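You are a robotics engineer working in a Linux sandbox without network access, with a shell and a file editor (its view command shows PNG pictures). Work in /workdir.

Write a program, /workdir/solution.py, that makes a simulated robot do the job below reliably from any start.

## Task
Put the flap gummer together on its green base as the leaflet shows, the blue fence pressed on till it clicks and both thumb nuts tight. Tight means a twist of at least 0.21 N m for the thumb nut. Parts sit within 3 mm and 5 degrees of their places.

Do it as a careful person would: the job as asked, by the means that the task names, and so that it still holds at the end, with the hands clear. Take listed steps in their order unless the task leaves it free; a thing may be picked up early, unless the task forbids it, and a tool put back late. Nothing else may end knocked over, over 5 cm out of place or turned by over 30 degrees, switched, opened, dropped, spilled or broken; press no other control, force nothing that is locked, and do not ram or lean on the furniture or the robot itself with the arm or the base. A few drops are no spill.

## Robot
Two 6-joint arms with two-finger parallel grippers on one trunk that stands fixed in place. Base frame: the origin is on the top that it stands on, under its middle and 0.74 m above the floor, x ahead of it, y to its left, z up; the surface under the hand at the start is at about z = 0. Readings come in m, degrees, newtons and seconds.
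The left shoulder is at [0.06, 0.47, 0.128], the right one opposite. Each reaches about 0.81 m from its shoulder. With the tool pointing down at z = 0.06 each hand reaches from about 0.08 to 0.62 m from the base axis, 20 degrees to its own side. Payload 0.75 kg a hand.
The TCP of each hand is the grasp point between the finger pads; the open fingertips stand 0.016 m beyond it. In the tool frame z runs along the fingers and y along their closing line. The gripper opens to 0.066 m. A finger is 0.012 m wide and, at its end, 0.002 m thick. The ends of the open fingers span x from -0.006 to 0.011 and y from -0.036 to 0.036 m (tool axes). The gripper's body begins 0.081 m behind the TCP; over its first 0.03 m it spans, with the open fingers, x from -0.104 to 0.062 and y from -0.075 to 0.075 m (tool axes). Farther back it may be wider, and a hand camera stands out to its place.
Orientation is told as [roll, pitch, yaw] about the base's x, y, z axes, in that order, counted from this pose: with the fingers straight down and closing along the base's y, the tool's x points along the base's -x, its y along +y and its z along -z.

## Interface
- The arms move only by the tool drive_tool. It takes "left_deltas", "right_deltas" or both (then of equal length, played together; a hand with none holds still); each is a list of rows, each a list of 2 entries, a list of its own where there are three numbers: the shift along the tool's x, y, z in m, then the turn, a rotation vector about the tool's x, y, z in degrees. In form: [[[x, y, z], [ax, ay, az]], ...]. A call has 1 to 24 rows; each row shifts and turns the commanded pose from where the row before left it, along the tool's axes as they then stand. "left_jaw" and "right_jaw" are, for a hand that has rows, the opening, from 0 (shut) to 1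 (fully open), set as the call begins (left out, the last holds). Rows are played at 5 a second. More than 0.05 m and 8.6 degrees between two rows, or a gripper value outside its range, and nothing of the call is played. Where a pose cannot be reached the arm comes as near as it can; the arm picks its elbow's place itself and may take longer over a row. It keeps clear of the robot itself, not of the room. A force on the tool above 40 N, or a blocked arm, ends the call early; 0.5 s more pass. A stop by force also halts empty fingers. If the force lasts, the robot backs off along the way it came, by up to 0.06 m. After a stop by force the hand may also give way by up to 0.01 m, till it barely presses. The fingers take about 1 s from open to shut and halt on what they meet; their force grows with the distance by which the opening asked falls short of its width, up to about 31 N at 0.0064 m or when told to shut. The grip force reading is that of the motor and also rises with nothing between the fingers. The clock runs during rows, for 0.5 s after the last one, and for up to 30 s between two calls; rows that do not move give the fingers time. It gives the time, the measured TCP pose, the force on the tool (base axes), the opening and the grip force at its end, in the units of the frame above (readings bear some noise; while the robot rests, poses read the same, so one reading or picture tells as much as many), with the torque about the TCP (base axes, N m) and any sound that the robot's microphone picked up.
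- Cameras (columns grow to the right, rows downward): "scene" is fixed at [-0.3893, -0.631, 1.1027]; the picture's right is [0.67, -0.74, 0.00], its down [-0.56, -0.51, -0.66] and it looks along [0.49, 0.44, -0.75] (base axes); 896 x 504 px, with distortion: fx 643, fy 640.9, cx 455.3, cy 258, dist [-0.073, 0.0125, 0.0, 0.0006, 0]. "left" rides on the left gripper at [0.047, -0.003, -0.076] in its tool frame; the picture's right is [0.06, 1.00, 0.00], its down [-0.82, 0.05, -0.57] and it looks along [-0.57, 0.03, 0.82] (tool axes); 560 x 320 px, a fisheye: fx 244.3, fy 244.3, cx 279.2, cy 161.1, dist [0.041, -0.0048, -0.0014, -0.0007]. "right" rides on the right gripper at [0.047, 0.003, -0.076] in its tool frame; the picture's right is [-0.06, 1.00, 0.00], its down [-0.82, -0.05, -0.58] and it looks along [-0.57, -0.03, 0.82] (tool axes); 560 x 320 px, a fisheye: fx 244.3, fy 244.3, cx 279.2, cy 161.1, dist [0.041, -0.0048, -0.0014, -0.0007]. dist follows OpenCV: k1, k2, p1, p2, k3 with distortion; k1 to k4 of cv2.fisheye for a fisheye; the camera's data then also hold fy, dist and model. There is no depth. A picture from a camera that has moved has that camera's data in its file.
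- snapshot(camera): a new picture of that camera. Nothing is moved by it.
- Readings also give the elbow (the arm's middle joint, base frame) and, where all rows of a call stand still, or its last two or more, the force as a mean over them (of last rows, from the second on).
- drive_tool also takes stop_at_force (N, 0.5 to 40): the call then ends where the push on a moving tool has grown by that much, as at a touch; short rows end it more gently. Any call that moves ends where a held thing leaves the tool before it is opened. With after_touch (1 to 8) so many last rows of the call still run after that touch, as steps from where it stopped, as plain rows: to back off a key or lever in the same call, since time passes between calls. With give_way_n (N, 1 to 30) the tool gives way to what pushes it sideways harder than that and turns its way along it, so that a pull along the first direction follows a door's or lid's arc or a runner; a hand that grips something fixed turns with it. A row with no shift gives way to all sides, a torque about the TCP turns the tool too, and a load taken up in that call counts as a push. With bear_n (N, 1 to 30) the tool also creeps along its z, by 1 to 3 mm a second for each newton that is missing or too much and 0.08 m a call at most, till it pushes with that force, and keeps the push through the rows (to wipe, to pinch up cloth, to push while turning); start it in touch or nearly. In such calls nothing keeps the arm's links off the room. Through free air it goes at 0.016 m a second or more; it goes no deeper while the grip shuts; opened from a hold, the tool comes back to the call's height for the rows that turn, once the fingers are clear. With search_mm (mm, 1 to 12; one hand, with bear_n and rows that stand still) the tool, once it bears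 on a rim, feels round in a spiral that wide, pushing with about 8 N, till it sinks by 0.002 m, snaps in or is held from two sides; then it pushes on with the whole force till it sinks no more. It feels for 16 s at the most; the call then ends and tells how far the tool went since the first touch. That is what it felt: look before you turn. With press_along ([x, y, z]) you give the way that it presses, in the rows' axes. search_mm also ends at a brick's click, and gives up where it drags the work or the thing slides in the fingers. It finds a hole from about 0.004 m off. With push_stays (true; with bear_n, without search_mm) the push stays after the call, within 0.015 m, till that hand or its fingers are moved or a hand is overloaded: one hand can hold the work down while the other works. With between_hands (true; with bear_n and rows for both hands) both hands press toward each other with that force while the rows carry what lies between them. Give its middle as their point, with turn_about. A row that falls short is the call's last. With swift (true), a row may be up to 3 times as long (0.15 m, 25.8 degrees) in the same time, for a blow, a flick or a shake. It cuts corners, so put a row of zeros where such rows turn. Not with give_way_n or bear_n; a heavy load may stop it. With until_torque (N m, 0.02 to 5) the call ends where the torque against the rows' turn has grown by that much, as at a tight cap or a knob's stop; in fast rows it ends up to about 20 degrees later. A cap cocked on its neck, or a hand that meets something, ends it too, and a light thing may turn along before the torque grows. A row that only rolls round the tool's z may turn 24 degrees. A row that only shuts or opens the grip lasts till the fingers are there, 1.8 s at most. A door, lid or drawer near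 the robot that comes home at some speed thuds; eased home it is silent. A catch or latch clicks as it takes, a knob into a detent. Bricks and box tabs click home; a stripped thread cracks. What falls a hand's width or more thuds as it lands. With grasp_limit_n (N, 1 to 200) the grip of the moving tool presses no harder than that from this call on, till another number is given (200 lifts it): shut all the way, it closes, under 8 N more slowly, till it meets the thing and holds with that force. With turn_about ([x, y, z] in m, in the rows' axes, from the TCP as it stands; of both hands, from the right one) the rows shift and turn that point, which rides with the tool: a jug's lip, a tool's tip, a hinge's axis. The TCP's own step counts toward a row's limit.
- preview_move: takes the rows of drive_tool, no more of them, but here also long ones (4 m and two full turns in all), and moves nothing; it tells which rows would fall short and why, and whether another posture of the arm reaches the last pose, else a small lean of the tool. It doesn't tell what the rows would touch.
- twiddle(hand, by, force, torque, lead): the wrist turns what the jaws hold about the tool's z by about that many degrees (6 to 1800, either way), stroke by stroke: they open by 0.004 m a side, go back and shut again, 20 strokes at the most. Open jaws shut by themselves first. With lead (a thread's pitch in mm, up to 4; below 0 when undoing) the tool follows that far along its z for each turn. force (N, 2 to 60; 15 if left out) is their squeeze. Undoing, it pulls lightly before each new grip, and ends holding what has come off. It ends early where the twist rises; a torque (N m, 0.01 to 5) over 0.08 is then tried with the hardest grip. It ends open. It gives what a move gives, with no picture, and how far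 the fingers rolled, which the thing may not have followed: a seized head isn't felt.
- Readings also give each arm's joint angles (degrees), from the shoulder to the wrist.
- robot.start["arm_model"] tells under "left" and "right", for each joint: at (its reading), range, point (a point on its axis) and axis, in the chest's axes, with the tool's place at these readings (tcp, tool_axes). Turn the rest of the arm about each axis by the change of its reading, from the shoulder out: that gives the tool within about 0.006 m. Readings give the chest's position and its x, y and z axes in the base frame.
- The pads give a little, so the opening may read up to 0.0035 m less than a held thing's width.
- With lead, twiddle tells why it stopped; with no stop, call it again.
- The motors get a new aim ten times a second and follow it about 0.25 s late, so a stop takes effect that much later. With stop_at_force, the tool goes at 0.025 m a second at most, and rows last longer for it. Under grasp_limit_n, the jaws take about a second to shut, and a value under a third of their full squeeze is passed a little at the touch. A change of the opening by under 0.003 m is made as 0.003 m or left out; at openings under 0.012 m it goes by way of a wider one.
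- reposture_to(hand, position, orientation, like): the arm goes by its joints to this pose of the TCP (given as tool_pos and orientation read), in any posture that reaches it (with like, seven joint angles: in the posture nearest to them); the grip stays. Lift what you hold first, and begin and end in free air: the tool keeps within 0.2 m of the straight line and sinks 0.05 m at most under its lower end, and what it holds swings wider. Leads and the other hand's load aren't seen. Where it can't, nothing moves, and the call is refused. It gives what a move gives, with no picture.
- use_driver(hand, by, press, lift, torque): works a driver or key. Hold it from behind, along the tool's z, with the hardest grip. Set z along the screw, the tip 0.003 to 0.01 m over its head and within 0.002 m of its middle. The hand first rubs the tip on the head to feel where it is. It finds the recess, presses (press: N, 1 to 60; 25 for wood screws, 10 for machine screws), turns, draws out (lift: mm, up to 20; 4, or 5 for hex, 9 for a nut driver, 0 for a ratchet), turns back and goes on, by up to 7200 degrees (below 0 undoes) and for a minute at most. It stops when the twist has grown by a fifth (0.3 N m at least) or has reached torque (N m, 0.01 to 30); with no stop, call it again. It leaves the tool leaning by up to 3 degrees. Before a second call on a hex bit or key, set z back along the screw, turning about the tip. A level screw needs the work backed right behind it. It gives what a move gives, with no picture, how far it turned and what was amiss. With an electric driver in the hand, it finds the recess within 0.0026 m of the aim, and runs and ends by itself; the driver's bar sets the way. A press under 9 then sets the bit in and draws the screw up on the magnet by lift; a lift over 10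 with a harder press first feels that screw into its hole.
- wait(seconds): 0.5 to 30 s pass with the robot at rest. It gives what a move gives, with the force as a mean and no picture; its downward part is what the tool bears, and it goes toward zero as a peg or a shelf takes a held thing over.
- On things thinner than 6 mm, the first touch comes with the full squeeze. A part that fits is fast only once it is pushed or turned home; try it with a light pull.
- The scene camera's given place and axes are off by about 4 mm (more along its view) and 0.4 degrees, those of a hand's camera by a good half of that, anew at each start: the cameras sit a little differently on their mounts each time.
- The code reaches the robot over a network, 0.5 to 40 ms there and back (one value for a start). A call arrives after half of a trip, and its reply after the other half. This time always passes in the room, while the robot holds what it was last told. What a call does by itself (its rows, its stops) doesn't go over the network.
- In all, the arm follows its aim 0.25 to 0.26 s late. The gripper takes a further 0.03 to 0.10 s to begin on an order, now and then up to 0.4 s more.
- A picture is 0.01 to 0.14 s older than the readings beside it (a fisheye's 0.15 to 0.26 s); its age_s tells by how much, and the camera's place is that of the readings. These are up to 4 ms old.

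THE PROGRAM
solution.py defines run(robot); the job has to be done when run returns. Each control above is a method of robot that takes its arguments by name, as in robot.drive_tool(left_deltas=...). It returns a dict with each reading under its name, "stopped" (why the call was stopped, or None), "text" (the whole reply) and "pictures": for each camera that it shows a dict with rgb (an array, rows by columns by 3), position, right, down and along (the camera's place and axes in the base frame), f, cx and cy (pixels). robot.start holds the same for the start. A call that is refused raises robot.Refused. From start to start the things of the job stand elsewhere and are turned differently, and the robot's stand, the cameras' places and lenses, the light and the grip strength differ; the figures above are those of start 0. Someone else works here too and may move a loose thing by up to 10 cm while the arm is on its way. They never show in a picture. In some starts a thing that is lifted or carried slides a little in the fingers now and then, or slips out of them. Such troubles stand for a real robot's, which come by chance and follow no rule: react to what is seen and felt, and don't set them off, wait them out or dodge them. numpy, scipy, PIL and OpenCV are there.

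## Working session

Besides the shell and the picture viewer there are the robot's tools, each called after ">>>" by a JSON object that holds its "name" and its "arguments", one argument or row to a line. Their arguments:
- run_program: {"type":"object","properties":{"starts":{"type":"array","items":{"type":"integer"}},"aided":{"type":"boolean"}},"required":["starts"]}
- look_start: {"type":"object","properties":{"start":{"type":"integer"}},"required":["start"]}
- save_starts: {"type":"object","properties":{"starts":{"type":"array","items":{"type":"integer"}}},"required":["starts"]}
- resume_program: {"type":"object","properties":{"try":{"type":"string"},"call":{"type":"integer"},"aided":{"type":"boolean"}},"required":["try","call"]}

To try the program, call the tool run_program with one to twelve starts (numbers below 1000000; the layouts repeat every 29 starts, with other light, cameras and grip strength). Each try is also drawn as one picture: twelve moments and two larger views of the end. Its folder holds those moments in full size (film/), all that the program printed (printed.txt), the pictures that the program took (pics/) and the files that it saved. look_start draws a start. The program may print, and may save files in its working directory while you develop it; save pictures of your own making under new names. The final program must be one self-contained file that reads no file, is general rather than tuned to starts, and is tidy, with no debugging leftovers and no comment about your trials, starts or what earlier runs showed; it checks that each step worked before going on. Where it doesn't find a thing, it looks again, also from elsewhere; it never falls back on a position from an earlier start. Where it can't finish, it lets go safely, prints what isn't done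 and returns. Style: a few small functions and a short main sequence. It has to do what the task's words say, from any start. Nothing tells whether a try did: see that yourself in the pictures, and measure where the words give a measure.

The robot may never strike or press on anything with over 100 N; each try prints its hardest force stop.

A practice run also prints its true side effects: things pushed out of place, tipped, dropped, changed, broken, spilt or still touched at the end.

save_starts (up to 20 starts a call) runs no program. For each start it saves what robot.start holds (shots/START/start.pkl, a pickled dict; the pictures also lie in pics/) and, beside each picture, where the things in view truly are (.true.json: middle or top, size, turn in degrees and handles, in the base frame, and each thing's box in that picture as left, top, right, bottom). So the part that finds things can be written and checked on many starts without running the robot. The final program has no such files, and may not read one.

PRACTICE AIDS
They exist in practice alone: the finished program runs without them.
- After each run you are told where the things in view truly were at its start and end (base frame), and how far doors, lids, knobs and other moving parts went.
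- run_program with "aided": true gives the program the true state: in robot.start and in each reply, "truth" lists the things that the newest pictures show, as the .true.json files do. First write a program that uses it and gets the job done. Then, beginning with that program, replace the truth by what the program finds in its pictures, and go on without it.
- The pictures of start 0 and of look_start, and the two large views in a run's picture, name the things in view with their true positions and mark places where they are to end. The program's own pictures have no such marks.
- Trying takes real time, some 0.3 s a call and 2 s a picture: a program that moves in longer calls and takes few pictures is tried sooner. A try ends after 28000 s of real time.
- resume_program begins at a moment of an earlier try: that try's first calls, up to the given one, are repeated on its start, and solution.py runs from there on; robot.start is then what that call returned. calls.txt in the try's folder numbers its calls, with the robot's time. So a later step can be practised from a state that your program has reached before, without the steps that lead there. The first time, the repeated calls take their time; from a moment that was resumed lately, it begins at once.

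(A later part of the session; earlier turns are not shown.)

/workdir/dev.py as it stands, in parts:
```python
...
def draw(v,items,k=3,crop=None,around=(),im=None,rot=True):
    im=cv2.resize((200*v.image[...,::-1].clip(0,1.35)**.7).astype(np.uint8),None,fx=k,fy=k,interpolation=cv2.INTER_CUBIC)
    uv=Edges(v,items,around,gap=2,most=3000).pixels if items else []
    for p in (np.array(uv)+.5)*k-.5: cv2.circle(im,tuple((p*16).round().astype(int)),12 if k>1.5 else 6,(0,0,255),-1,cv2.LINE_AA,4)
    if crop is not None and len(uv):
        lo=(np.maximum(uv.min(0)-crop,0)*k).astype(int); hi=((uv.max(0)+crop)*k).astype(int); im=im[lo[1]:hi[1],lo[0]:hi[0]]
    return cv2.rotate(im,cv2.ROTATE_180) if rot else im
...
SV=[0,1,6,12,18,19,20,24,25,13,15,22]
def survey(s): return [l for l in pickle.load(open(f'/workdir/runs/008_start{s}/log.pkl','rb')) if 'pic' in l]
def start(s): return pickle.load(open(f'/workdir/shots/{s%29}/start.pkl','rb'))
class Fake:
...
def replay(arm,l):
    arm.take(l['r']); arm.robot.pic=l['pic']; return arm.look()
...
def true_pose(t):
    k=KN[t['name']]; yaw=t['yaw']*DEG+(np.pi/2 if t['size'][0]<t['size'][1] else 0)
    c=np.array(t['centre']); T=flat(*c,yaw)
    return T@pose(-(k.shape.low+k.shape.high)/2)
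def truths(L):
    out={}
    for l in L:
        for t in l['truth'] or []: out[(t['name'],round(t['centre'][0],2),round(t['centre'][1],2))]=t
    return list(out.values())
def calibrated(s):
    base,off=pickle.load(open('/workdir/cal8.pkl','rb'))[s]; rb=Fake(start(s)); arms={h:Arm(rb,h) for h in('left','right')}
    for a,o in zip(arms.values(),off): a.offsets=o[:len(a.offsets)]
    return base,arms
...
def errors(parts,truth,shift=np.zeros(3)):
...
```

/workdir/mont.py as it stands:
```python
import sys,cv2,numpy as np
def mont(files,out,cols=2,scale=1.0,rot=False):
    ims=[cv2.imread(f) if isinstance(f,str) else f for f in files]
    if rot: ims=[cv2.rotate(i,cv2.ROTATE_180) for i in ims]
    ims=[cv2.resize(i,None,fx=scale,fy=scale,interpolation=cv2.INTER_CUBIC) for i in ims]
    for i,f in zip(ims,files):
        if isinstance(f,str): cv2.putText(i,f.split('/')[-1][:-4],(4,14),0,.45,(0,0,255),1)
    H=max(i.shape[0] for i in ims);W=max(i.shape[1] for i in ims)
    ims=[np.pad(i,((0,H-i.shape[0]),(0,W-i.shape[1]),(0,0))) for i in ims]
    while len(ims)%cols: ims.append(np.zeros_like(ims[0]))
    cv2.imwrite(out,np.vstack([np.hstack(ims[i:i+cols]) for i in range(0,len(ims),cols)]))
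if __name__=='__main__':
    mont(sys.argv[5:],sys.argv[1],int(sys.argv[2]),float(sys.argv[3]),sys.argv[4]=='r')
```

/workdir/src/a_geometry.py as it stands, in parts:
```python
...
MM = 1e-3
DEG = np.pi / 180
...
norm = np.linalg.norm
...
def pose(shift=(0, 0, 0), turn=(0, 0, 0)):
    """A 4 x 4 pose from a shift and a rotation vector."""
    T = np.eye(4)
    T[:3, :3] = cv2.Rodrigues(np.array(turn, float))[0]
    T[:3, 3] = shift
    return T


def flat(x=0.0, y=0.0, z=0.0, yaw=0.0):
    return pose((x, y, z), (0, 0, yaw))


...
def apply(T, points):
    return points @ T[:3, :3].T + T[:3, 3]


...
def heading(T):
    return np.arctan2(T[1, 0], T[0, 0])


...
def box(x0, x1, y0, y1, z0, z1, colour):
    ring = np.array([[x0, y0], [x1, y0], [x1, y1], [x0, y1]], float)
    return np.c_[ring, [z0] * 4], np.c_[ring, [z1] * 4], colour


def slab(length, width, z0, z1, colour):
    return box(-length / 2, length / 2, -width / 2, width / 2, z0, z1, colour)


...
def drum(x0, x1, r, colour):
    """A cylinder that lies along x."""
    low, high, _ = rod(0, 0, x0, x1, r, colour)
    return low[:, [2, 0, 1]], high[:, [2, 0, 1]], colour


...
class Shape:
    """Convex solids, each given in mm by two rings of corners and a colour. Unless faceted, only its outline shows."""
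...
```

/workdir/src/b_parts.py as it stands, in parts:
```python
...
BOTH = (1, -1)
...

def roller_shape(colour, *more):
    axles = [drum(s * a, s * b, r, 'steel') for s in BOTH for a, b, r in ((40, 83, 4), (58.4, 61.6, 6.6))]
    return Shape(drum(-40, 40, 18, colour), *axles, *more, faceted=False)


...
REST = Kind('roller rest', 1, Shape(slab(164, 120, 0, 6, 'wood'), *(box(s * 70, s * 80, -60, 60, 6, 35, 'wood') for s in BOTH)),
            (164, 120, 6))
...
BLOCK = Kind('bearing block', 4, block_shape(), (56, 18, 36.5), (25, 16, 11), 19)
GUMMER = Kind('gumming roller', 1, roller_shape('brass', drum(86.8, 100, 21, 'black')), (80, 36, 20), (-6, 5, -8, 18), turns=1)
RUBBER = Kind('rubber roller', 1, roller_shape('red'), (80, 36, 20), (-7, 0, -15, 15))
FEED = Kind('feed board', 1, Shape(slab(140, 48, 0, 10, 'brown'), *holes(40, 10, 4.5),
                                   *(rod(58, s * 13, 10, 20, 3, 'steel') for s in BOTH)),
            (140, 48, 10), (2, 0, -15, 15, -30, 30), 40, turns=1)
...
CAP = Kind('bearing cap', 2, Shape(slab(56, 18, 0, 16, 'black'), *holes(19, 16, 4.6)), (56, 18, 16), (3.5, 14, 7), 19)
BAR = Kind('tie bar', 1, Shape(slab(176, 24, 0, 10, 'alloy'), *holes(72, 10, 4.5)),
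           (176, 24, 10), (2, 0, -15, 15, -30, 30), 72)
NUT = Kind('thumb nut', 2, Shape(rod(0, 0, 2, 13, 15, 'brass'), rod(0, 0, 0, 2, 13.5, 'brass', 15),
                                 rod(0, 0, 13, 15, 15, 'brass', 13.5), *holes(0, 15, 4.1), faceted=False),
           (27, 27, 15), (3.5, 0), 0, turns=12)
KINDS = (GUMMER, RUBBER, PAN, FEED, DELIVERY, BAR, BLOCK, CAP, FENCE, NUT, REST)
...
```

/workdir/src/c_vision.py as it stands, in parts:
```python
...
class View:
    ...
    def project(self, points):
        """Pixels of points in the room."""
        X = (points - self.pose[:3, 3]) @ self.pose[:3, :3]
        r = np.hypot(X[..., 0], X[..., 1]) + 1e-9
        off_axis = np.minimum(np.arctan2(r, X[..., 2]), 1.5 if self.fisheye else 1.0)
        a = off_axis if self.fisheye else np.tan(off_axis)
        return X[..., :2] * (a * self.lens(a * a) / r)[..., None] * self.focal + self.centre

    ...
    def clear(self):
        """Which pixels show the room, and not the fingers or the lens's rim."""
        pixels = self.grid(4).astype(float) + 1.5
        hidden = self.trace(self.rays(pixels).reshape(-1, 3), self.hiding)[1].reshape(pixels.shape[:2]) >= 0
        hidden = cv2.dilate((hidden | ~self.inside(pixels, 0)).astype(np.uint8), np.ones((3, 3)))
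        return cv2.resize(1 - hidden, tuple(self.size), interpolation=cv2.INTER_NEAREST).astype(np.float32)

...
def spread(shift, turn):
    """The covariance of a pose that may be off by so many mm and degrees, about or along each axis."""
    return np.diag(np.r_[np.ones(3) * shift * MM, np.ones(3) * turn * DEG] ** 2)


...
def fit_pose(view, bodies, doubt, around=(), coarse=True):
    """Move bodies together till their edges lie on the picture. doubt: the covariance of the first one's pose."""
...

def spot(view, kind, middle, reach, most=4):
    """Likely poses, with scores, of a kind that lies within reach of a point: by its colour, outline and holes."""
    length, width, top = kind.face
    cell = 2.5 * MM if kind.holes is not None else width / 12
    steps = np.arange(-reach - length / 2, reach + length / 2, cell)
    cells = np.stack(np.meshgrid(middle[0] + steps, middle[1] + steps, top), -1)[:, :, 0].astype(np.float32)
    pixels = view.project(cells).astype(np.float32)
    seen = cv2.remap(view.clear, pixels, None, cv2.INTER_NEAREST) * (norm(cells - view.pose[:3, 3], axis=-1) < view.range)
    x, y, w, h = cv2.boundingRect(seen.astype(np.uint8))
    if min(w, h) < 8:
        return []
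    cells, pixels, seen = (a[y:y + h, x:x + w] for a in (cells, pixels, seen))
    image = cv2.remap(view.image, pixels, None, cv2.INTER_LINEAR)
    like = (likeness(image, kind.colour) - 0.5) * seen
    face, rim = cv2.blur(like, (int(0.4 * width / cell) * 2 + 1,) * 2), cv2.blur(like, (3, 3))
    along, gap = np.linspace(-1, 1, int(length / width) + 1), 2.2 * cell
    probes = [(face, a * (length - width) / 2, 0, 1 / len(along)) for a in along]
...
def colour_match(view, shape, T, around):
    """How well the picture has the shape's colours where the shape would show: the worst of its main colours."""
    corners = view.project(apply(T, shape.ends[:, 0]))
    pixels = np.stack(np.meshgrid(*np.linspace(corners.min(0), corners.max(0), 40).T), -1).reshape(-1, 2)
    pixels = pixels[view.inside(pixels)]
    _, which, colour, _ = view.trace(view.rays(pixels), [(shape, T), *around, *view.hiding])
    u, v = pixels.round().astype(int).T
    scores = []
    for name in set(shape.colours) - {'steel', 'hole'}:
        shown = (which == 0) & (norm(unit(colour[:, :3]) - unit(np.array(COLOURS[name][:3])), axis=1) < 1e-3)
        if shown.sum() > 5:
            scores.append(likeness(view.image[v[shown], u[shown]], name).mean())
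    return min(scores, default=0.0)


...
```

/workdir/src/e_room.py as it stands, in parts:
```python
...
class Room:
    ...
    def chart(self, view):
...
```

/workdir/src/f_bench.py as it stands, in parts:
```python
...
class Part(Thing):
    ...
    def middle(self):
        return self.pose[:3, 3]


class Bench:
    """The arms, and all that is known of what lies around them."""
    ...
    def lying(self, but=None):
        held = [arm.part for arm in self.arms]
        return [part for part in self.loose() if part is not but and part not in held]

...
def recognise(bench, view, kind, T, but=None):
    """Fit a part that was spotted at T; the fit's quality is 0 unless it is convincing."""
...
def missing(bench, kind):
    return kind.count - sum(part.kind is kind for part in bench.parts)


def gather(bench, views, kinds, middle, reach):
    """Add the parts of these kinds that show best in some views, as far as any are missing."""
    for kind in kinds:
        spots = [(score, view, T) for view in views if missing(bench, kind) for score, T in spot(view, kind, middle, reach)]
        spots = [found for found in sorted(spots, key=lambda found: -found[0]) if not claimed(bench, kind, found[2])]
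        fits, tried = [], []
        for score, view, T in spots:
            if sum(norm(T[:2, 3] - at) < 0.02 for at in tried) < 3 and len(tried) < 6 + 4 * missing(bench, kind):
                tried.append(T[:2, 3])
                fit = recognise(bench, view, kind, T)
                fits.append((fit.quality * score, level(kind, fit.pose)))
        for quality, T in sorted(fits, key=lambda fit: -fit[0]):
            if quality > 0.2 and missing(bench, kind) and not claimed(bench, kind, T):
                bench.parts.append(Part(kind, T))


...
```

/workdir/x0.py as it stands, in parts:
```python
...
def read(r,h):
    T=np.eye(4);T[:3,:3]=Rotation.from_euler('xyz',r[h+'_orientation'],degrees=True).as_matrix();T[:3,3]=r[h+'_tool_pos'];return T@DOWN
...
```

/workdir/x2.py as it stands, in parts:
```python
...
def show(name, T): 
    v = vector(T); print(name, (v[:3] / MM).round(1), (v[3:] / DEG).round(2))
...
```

View /workdir/v/a.png

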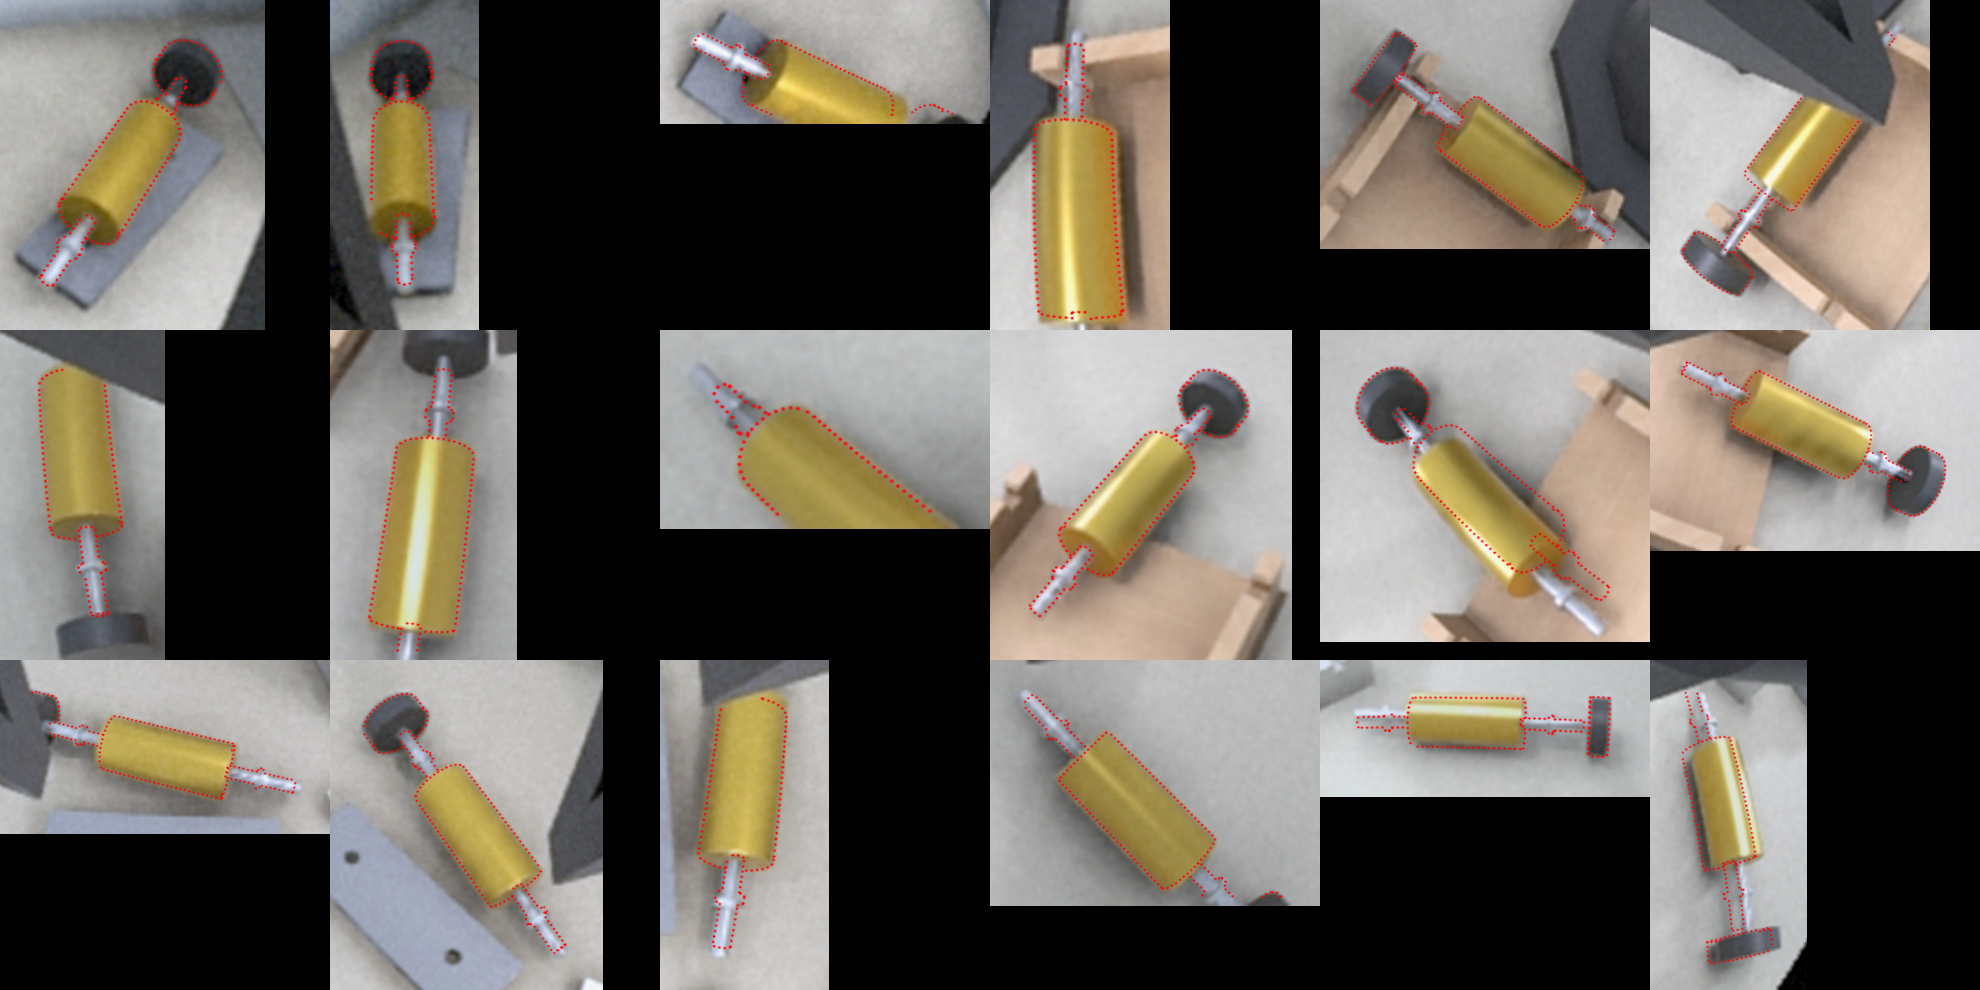

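```bash
cd /workdir && cat > t.py <<'EOF'
from dev import *
cases={GUMMER:[],RUBBER:[]}
for s in SV:
    base,arms=calibrated(s); L=survey(s); V=[replay(arms[l['h']],l) for l in L]
    for k in cases:
        ts=[t for t in truths(L) if t['name']==k.name]
        if not ts or ts[0]['tilt']>1: continue
        t=ts[0]
        for v in V:
            for w in (0,np.pi)[:3-len(k.turns)]:
                T=flat(*t['centre'],heading(true_pose(t))+w)@pose(-(k.shape.low+k.shape.high)/2)
                px=v.project(apply(T,k.shape.dots)).astype(np.float32)
                if cv2.remap(v.clear,px[None],None,cv2.INTER_NEAREST).mean()<.97 or norm(T[:3,3]-v.pose[:3,3])>.42: continue
                f=fit_pose(v,[(k.shape,T)],spread([6,6,1],[1,1.5,2]))
                if f.share>.7 and colour_match(v,k.shape,f.pose,[])>.2: cases[k].append((v,f.pose,T[2,3]))
def shape(col,r,h,kn=None):
    axles=[drum(s*a,s*b,rr,'steel') for s in BOTH for a,b,rr in ((h,83,4),(58.4,61.6,6.6))]
    return Shape(drum(-h,h,r,col),*axles,*([drum(*kn,'black')] if kn else []),faceted=False)
def ev(k,S):
    R=[]
    for v,T,z in cases[k][:25]:
        f=fit_pose(v,[(S,T)],spread([3,3,.5],[1,1.5,2]),coarse=False); g=fit_pose(v,[(S,f.pose)],spread([10,10,15],[1,3,2]),coarse=False); g=fit_pose(v,[(S,g.pose)],spread([10,10,15],[1,3,2]),coarse=False)
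        R.append((f.share,g.share,(g.pose[2,3]-z)/MM))
    R=np.array(R); return R.mean(0),R[:,2].std().round(1)
print({k.name:len(c) for k,c in cases.items()})
for r in (15,16,17,18):
    for h in (39,40,41): print('gum',r,h,ev(GUMMER,shape('brass',r,h,(86.8,100,21))))
for r in (17,17.5,18,18.5):
    for h in (39,40,41): print('rub',r,h,ev(RUBBER,shape('red',r,h)))
for kn in ((86,100,21),(88,100,21),(87,100,20),(87,100,22),(85,99,21),(88,102,21)): print(kn,ev(GUMMER,shape('brass',16.5,40,kn)))
EOF
python3 t.py
```

```text
{'gumming roller': 9, 'rubber roller': 10}
gum 15 39 (array([0.608, 0.661, 8.315]), np.float64(9.2))
gum 15 40 (array([0.648, 0.684, 6.202]), np.float64(8.7))
gum 15 41 (array([0.693, 0.71 , 3.4  ]), np.float64(8.0))
gum 16 39 (array([0.775, 0.824, 5.508]), np.float64(4.3))
gum 16 40 (array([0.828, 0.838, 2.745]), np.float64(3.3))
gum 16 41 (array([0.848, 0.84 , 0.369]), np.float64(2.4))
gum 17 39 (array([ 0.906,  0.907, -2.077]), np.float64(2.1))
gum 17 40 (array([ 0.918,  0.915, -3.361]), np.float64(1.7))
gum 17 41 (array([ 0.907,  0.908, -4.559]), np.float64(2.1))
gum 18 39 (array([ 0.769,  0.86 , -9.23 ]), np.float64(2.4))
gum 18 40 (array([  0.771,   0.885, -10.013]), np.float64(2.6))
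gum 18 41 (array([  0.715,   0.869, -13.032]), np.float64(2.8))
rub 17 39 (array([0.707, 0.816, 8.211]), np.float64(1.4))
rub 17 40 (array([0.787, 0.814, 4.759]), np.float64(2.6))
rub 17 41 (array([0.746, 0.782, 1.71 ]), np.float64(4.8))
rub 17.5 39 (array([0.809, 0.833, 4.232]), np.float64(0.9))
rub 17.5 40 (array([0.829, 0.822, 0.827]), np.float64(1.5))
rub 17.5 41 (array([ 0.788,  0.813, -2.015]), np.float64(3.2))
rub 18 39 (array([0.83 , 0.838, 0.286]), np.float64(1.8))
rub 18 40 (array([ 0.842,  0.841, -3.161]), np.float64(1.2))
rub 18 41 (array([ 0.739,  0.832, -6.58 ]), np.float64(1.4))
rub 18.5 39 (array([ 0.803,  0.802, -4.443]), np.float64(3.9))
rub 18.5 40 (array([ 0.799,  0.849, -6.953]), np.float64(2.4))
rub 18.5 41 (array([  0.686,   0.836, -10.573]), np.float64(1.2))
(86, 100, 21) (array([ 0.908,  0.887, -0.481]), np.float64(2.1))
(88, 100, 21) (array([0.906, 0.906, 1.081]), np.float64(1.4))
(87, 100, 20) (array([0.916, 0.909, 3.521]), np.float64(1.9))
(87, 100, 22) (array([ 0.813,  0.801, -0.92 ]), np.float64(2.2))
(85, 99, 21) (array([0.899, 0.889, 0.11 ]), np.float64(2.5))
(88, 102, 21) (array([ 0.878,  0.871, -1.317]), np.float64(3.4))
```

```bash
cd /workdir && python3 - <<'EOF'
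p='src/b_parts.py'; s=open(p).read()
s=s.replace("def roller_shape(colour, *more):","def roller_shape(colour, radius, *more):").replace("drum(-40, 40, 18, colour)","drum(-40, 40, radius, colour)")
s=s.replace("roller_shape('brass', drum(86.8, 100, 21, 'black')), (80, 36, 20)","roller_shape('brass', 16.6, drum(87, 100, 20.7, 'black')), (80, 34, 22)").replace("roller_shape('red'), (80, 36, 20)","roller_shape('red', 17.65), (80, 36, 22)")
open(p,'w').write(s)
p='src/c_vision.py'; s=open(p).read()
s=s.replace("where the shape would show: the worst of its main colours.","where the shape would show.").replace("    return min(scores, default=0.0)","    return np.prod(scores) ** (1 / len(scores)) if scores else 0.0")
open(p,'w').write(s)
EOF
cat > t.py <<'EOF'
from dev import *
B={}; ims=[]
for s in SV:
    base,arms=calibrated(s); b=Bench(Fake(start(s))); b.arms=list(arms.values()); b.base=base; L=survey(s)
    V=[replay(arms[l['h']],l) for l in L]
    for v in V: b.room.chart(v)
    t=time.time(); gather(b,V,KINDS,base[:3,3],.6)
    tr=truths(L); sh=np.median([p.middle[:2]-min([t['centre'] for t in tr if t['name']==p.kind.name],key=lambda c:norm(c-p.middle))[:2] for p in b.parts if p.kind in (BLOCK,CAP,NUT,BAR,FEED)],axis=0)
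    for t_ in tr: t_['centre']=np.array(t_['centre'])+[*sh,0]
    print(s,round(time.time()-t),sh,'missing',[k.name for k in KINDS if missing(b,k)],errors(b.parts,tr),flush=True)
    B[s]=[(p.kind.name,p.pose) for p in b.parts]
    for k in KINDS:
        if missing(b,k):
            for sc,i,T in sorted([(sc,i,T) for i,v in enumerate(V) for sc,T in spot(v,k,base[:3,3],.6)],key=lambda x:-x[0])[:4]:
                f=recognise(b,V[i],k,T); print('   ',k.name,i,round(sc,2),round(f.share,2),round(f.colour,2),f.count,f.pose[:3,3],round(heading(f.pose)/DEG))
                im=draw(V[i],[(k.shape,f.pose)],k=3,crop=15); ims.append(cv2.resize(im,None,fx=400/max(im.shape),fy=400/max(im.shape)))
pickle.dump(B,open('found.pkl','wb'))
if ims: mont(ims,'v/a.png',cols=4,scale=1)
EOF
python3 t.py
```

```text
0 16 [-0.004 -0.   ] missing ['delivery board', 'roller rest'] ['thumb nut: [ 2. -3.  6.] 1']
    delivery board 3 0.64 0.51 0.53 68 [ 0.576  0.281 -0.001] 129
    delivery board 6 0.6 0.11 0.05 10 [0.326 0.092 0.001] 15
    delivery board 16 0.6 0.25 0.21 21 [ 0.656 -0.124 -0.001] 95
    delivery board 7 0.59 0.24 0.14 15 [ 0.27   0.061 -0.   ] 64
    roller rest 5 0.54 0.2 0.43 44 [0.146 0.299 0.   ] 169
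    roller rest 0 0.46 0.11 0.43 36 [ 0.175  0.276 -0.002] 36
    roller rest 4 0.46 0.24 0.49 62 [0.168 0.296 0.   ] 64
    roller rest 6 0.4 0.13 0.47 23 [ 0.146  0.281 -0.   ] 65
1 16 [ 0.006 -0.004] missing [] []
6 16 [0.002 0.002] missing [] ['roller rest: [-2.  1. -6.] -0']
12 17 [ 0.002 -0.004] missing [] ['roller rest: no truth']
18 17 [-0.009 -0.003] missing [] ['gumming roller: [11.  3.  5.] 4']
19 17 [0.007 0.001] missing [] []
20 17 [ 0.004 -0.006] missing [] ['gumming roller: [-0.  4. -4.] 15']
24 18 [0.005 0.001] missing [] ['roller rest: [ 3.  1. -6.] -1']
25 17 [-0.006  0.002] missing [] []
13 17 [0.007 0.001] missing [] ['roller rest: [-2.  2. -8.] 0']
15 16 [-0.002  0.   ] missing [] []
22 16 [-0.001 -0.004] missing [] []
```

View /workdir/v/a.png

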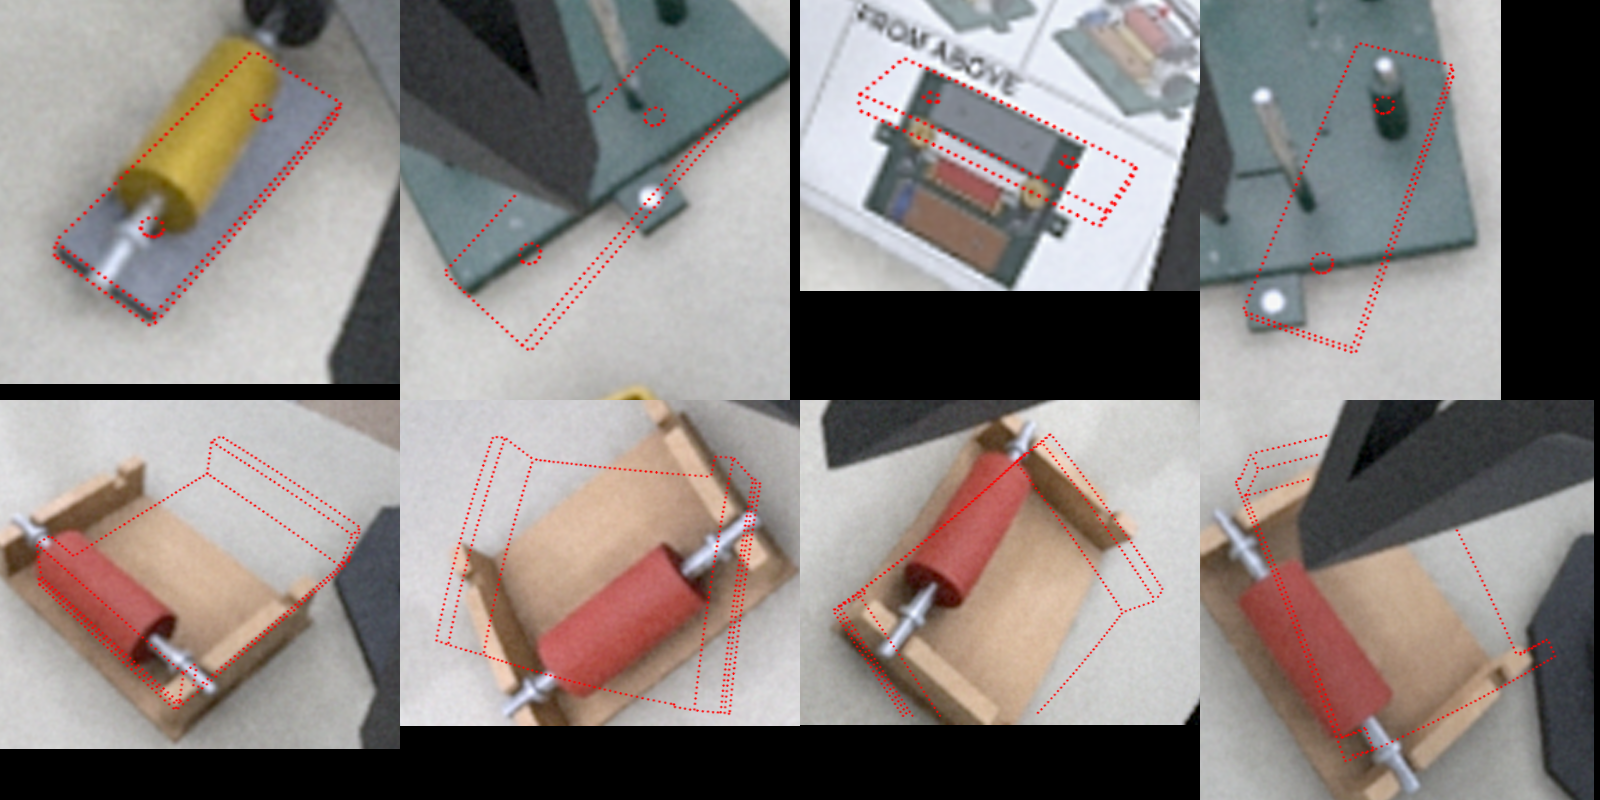

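```bash
cd /workdir && python3 - <<'EOF'
p='src/c_vision.py'; s=open(p).read()
s=s.replace("def spot(view, kind, middle, reach, most=4):","def spot(view, kind, middle, reach, most=4, covers=()):")
s=s.replace("""    seen = cv2.remap(view.clear, pixels, None, cv2.INTER_NEAREST) * (norm(cells - view.pose[:3, 3], axis=-1) < view.range)
""","""    clear = view.clear.copy()
    for shape, T in covers:
        cv2.fillConvexPoly(clear, cv2.convexHull(view.project(apply(T, shape.ends[:72, 0])).astype(np.int32)), 0)
    seen = cv2.remap(clear, pixels, None, cv2.INTER_NEAREST) * (norm(cells - view.pose[:3, 3], axis=-1) < view.range)
""")
open(p,'w').write(s)
p='src/f_bench.py'; s=open(p).read()
s=s.replace("""        spots = [(score, view, T) for view in views if missing(bench, kind) for score, T in spot(view, kind, middle, reach)]
""","""        rollers = [(part.shape, part.pose) for part in bench.lying() if part.kind.rolls]
        spots = [(score, view, T) for view in views if missing(bench, kind)
                 for score, T in spot(view, kind, middle, reach, covers=rollers)]
""")
open(p,'w').write(s)
EOF
sed -i 's/spot(v,k,base\[:3,3\],.6)\]/spot(v,k,base[:3,3],.6,covers=[(p.shape,p.pose) for p in b.parts if p.kind.rolls])]/; s/for s in SV:/for s in (0,1,12,6):/' t.py; sed -i "s/^pickle.dump(B.*//" t.py; python3 t.py
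```

```text
0 16 [-0.004 -0.   ] missing ['delivery board', 'roller rest'] ['thumb nut: [ 2. -3.  6.] 1']
    delivery board 6 0.6 0.11 0.05 10 [0.326 0.092 0.001] 15
    delivery board 4 0.6 0.36 0.02 43 [0.216 0.277 0.   ] 75
    delivery board 16 0.6 0.25 0.21 21 [ 0.656 -0.124 -0.001] 95
    delivery board 7 0.59 0.24 0.14 15 [ 0.27   0.061 -0.   ] 64
    roller rest 5 0.62 0.61 0.54 201 [ 0.179  0.284 -0.006] 79
    roller rest 0 0.53 0.11 0.43 36 [ 0.175  0.276 -0.002] 36
    roller rest 4 0.49 0.18 0.47 51 [ 0.184  0.295 -0.001] 53
    roller rest 6 0.48 0.39 0.38 133 [0.185 0.296 0.001] 79
1 16 [ 0.006 -0.004] missing [] []
12 16 [ 0.002 -0.004] missing [] ['roller rest: no truth']
6 15 [0.002 0.002] missing [] ['roller rest: [-2.  1. -6.] -0']
```

```bash
cd /workdir && cat > t.py <<'EOF'
from dev import *
def shape(l=164,w=120,f=6,a=70,b=80,h=29,ww=60):
    return Shape(slab(l,w,0,f,'wood'),*(box(s*a,s*b,-ww,ww,f,h,'wood') for s in BOTH))
C=[]
for s in (25,15,22,20,18):
    base,arms=calibrated(s); L=survey(s); V=[replay(arms[l['h']],l) for l in L]
    t=[t for t in truths(L) if t['name']=='roller rest'][0]
    for v in V:
        T=flat(*t['centre'][:2],0,heading(true_pose(t)))
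        px=v.project(apply(T,REST.shape.dots)).astype(np.float32)
        if cv2.remap(v.clear,px[None],None,cv2.INTER_NEAREST).mean()<.97 or norm(T[:3,3]-v.pose[:3,3])>.42: continue
        C.append((v,fit_pose(v,[(shape(),T)],spread([6,6,.5],[.3,.3,2])).pose))
print(len(C))
ims=[]
for v,T in C[:6]:
    im=draw(v,[(shape(),T)],k=4,crop=15); ims.append(cv2.resize(im,None,fx=640/max(im.shape),fy=640/max(im.shape)))
mont(ims,'v/a.png',cols=3,scale=1)
EOF
python3 t.py
```

```text
4
```

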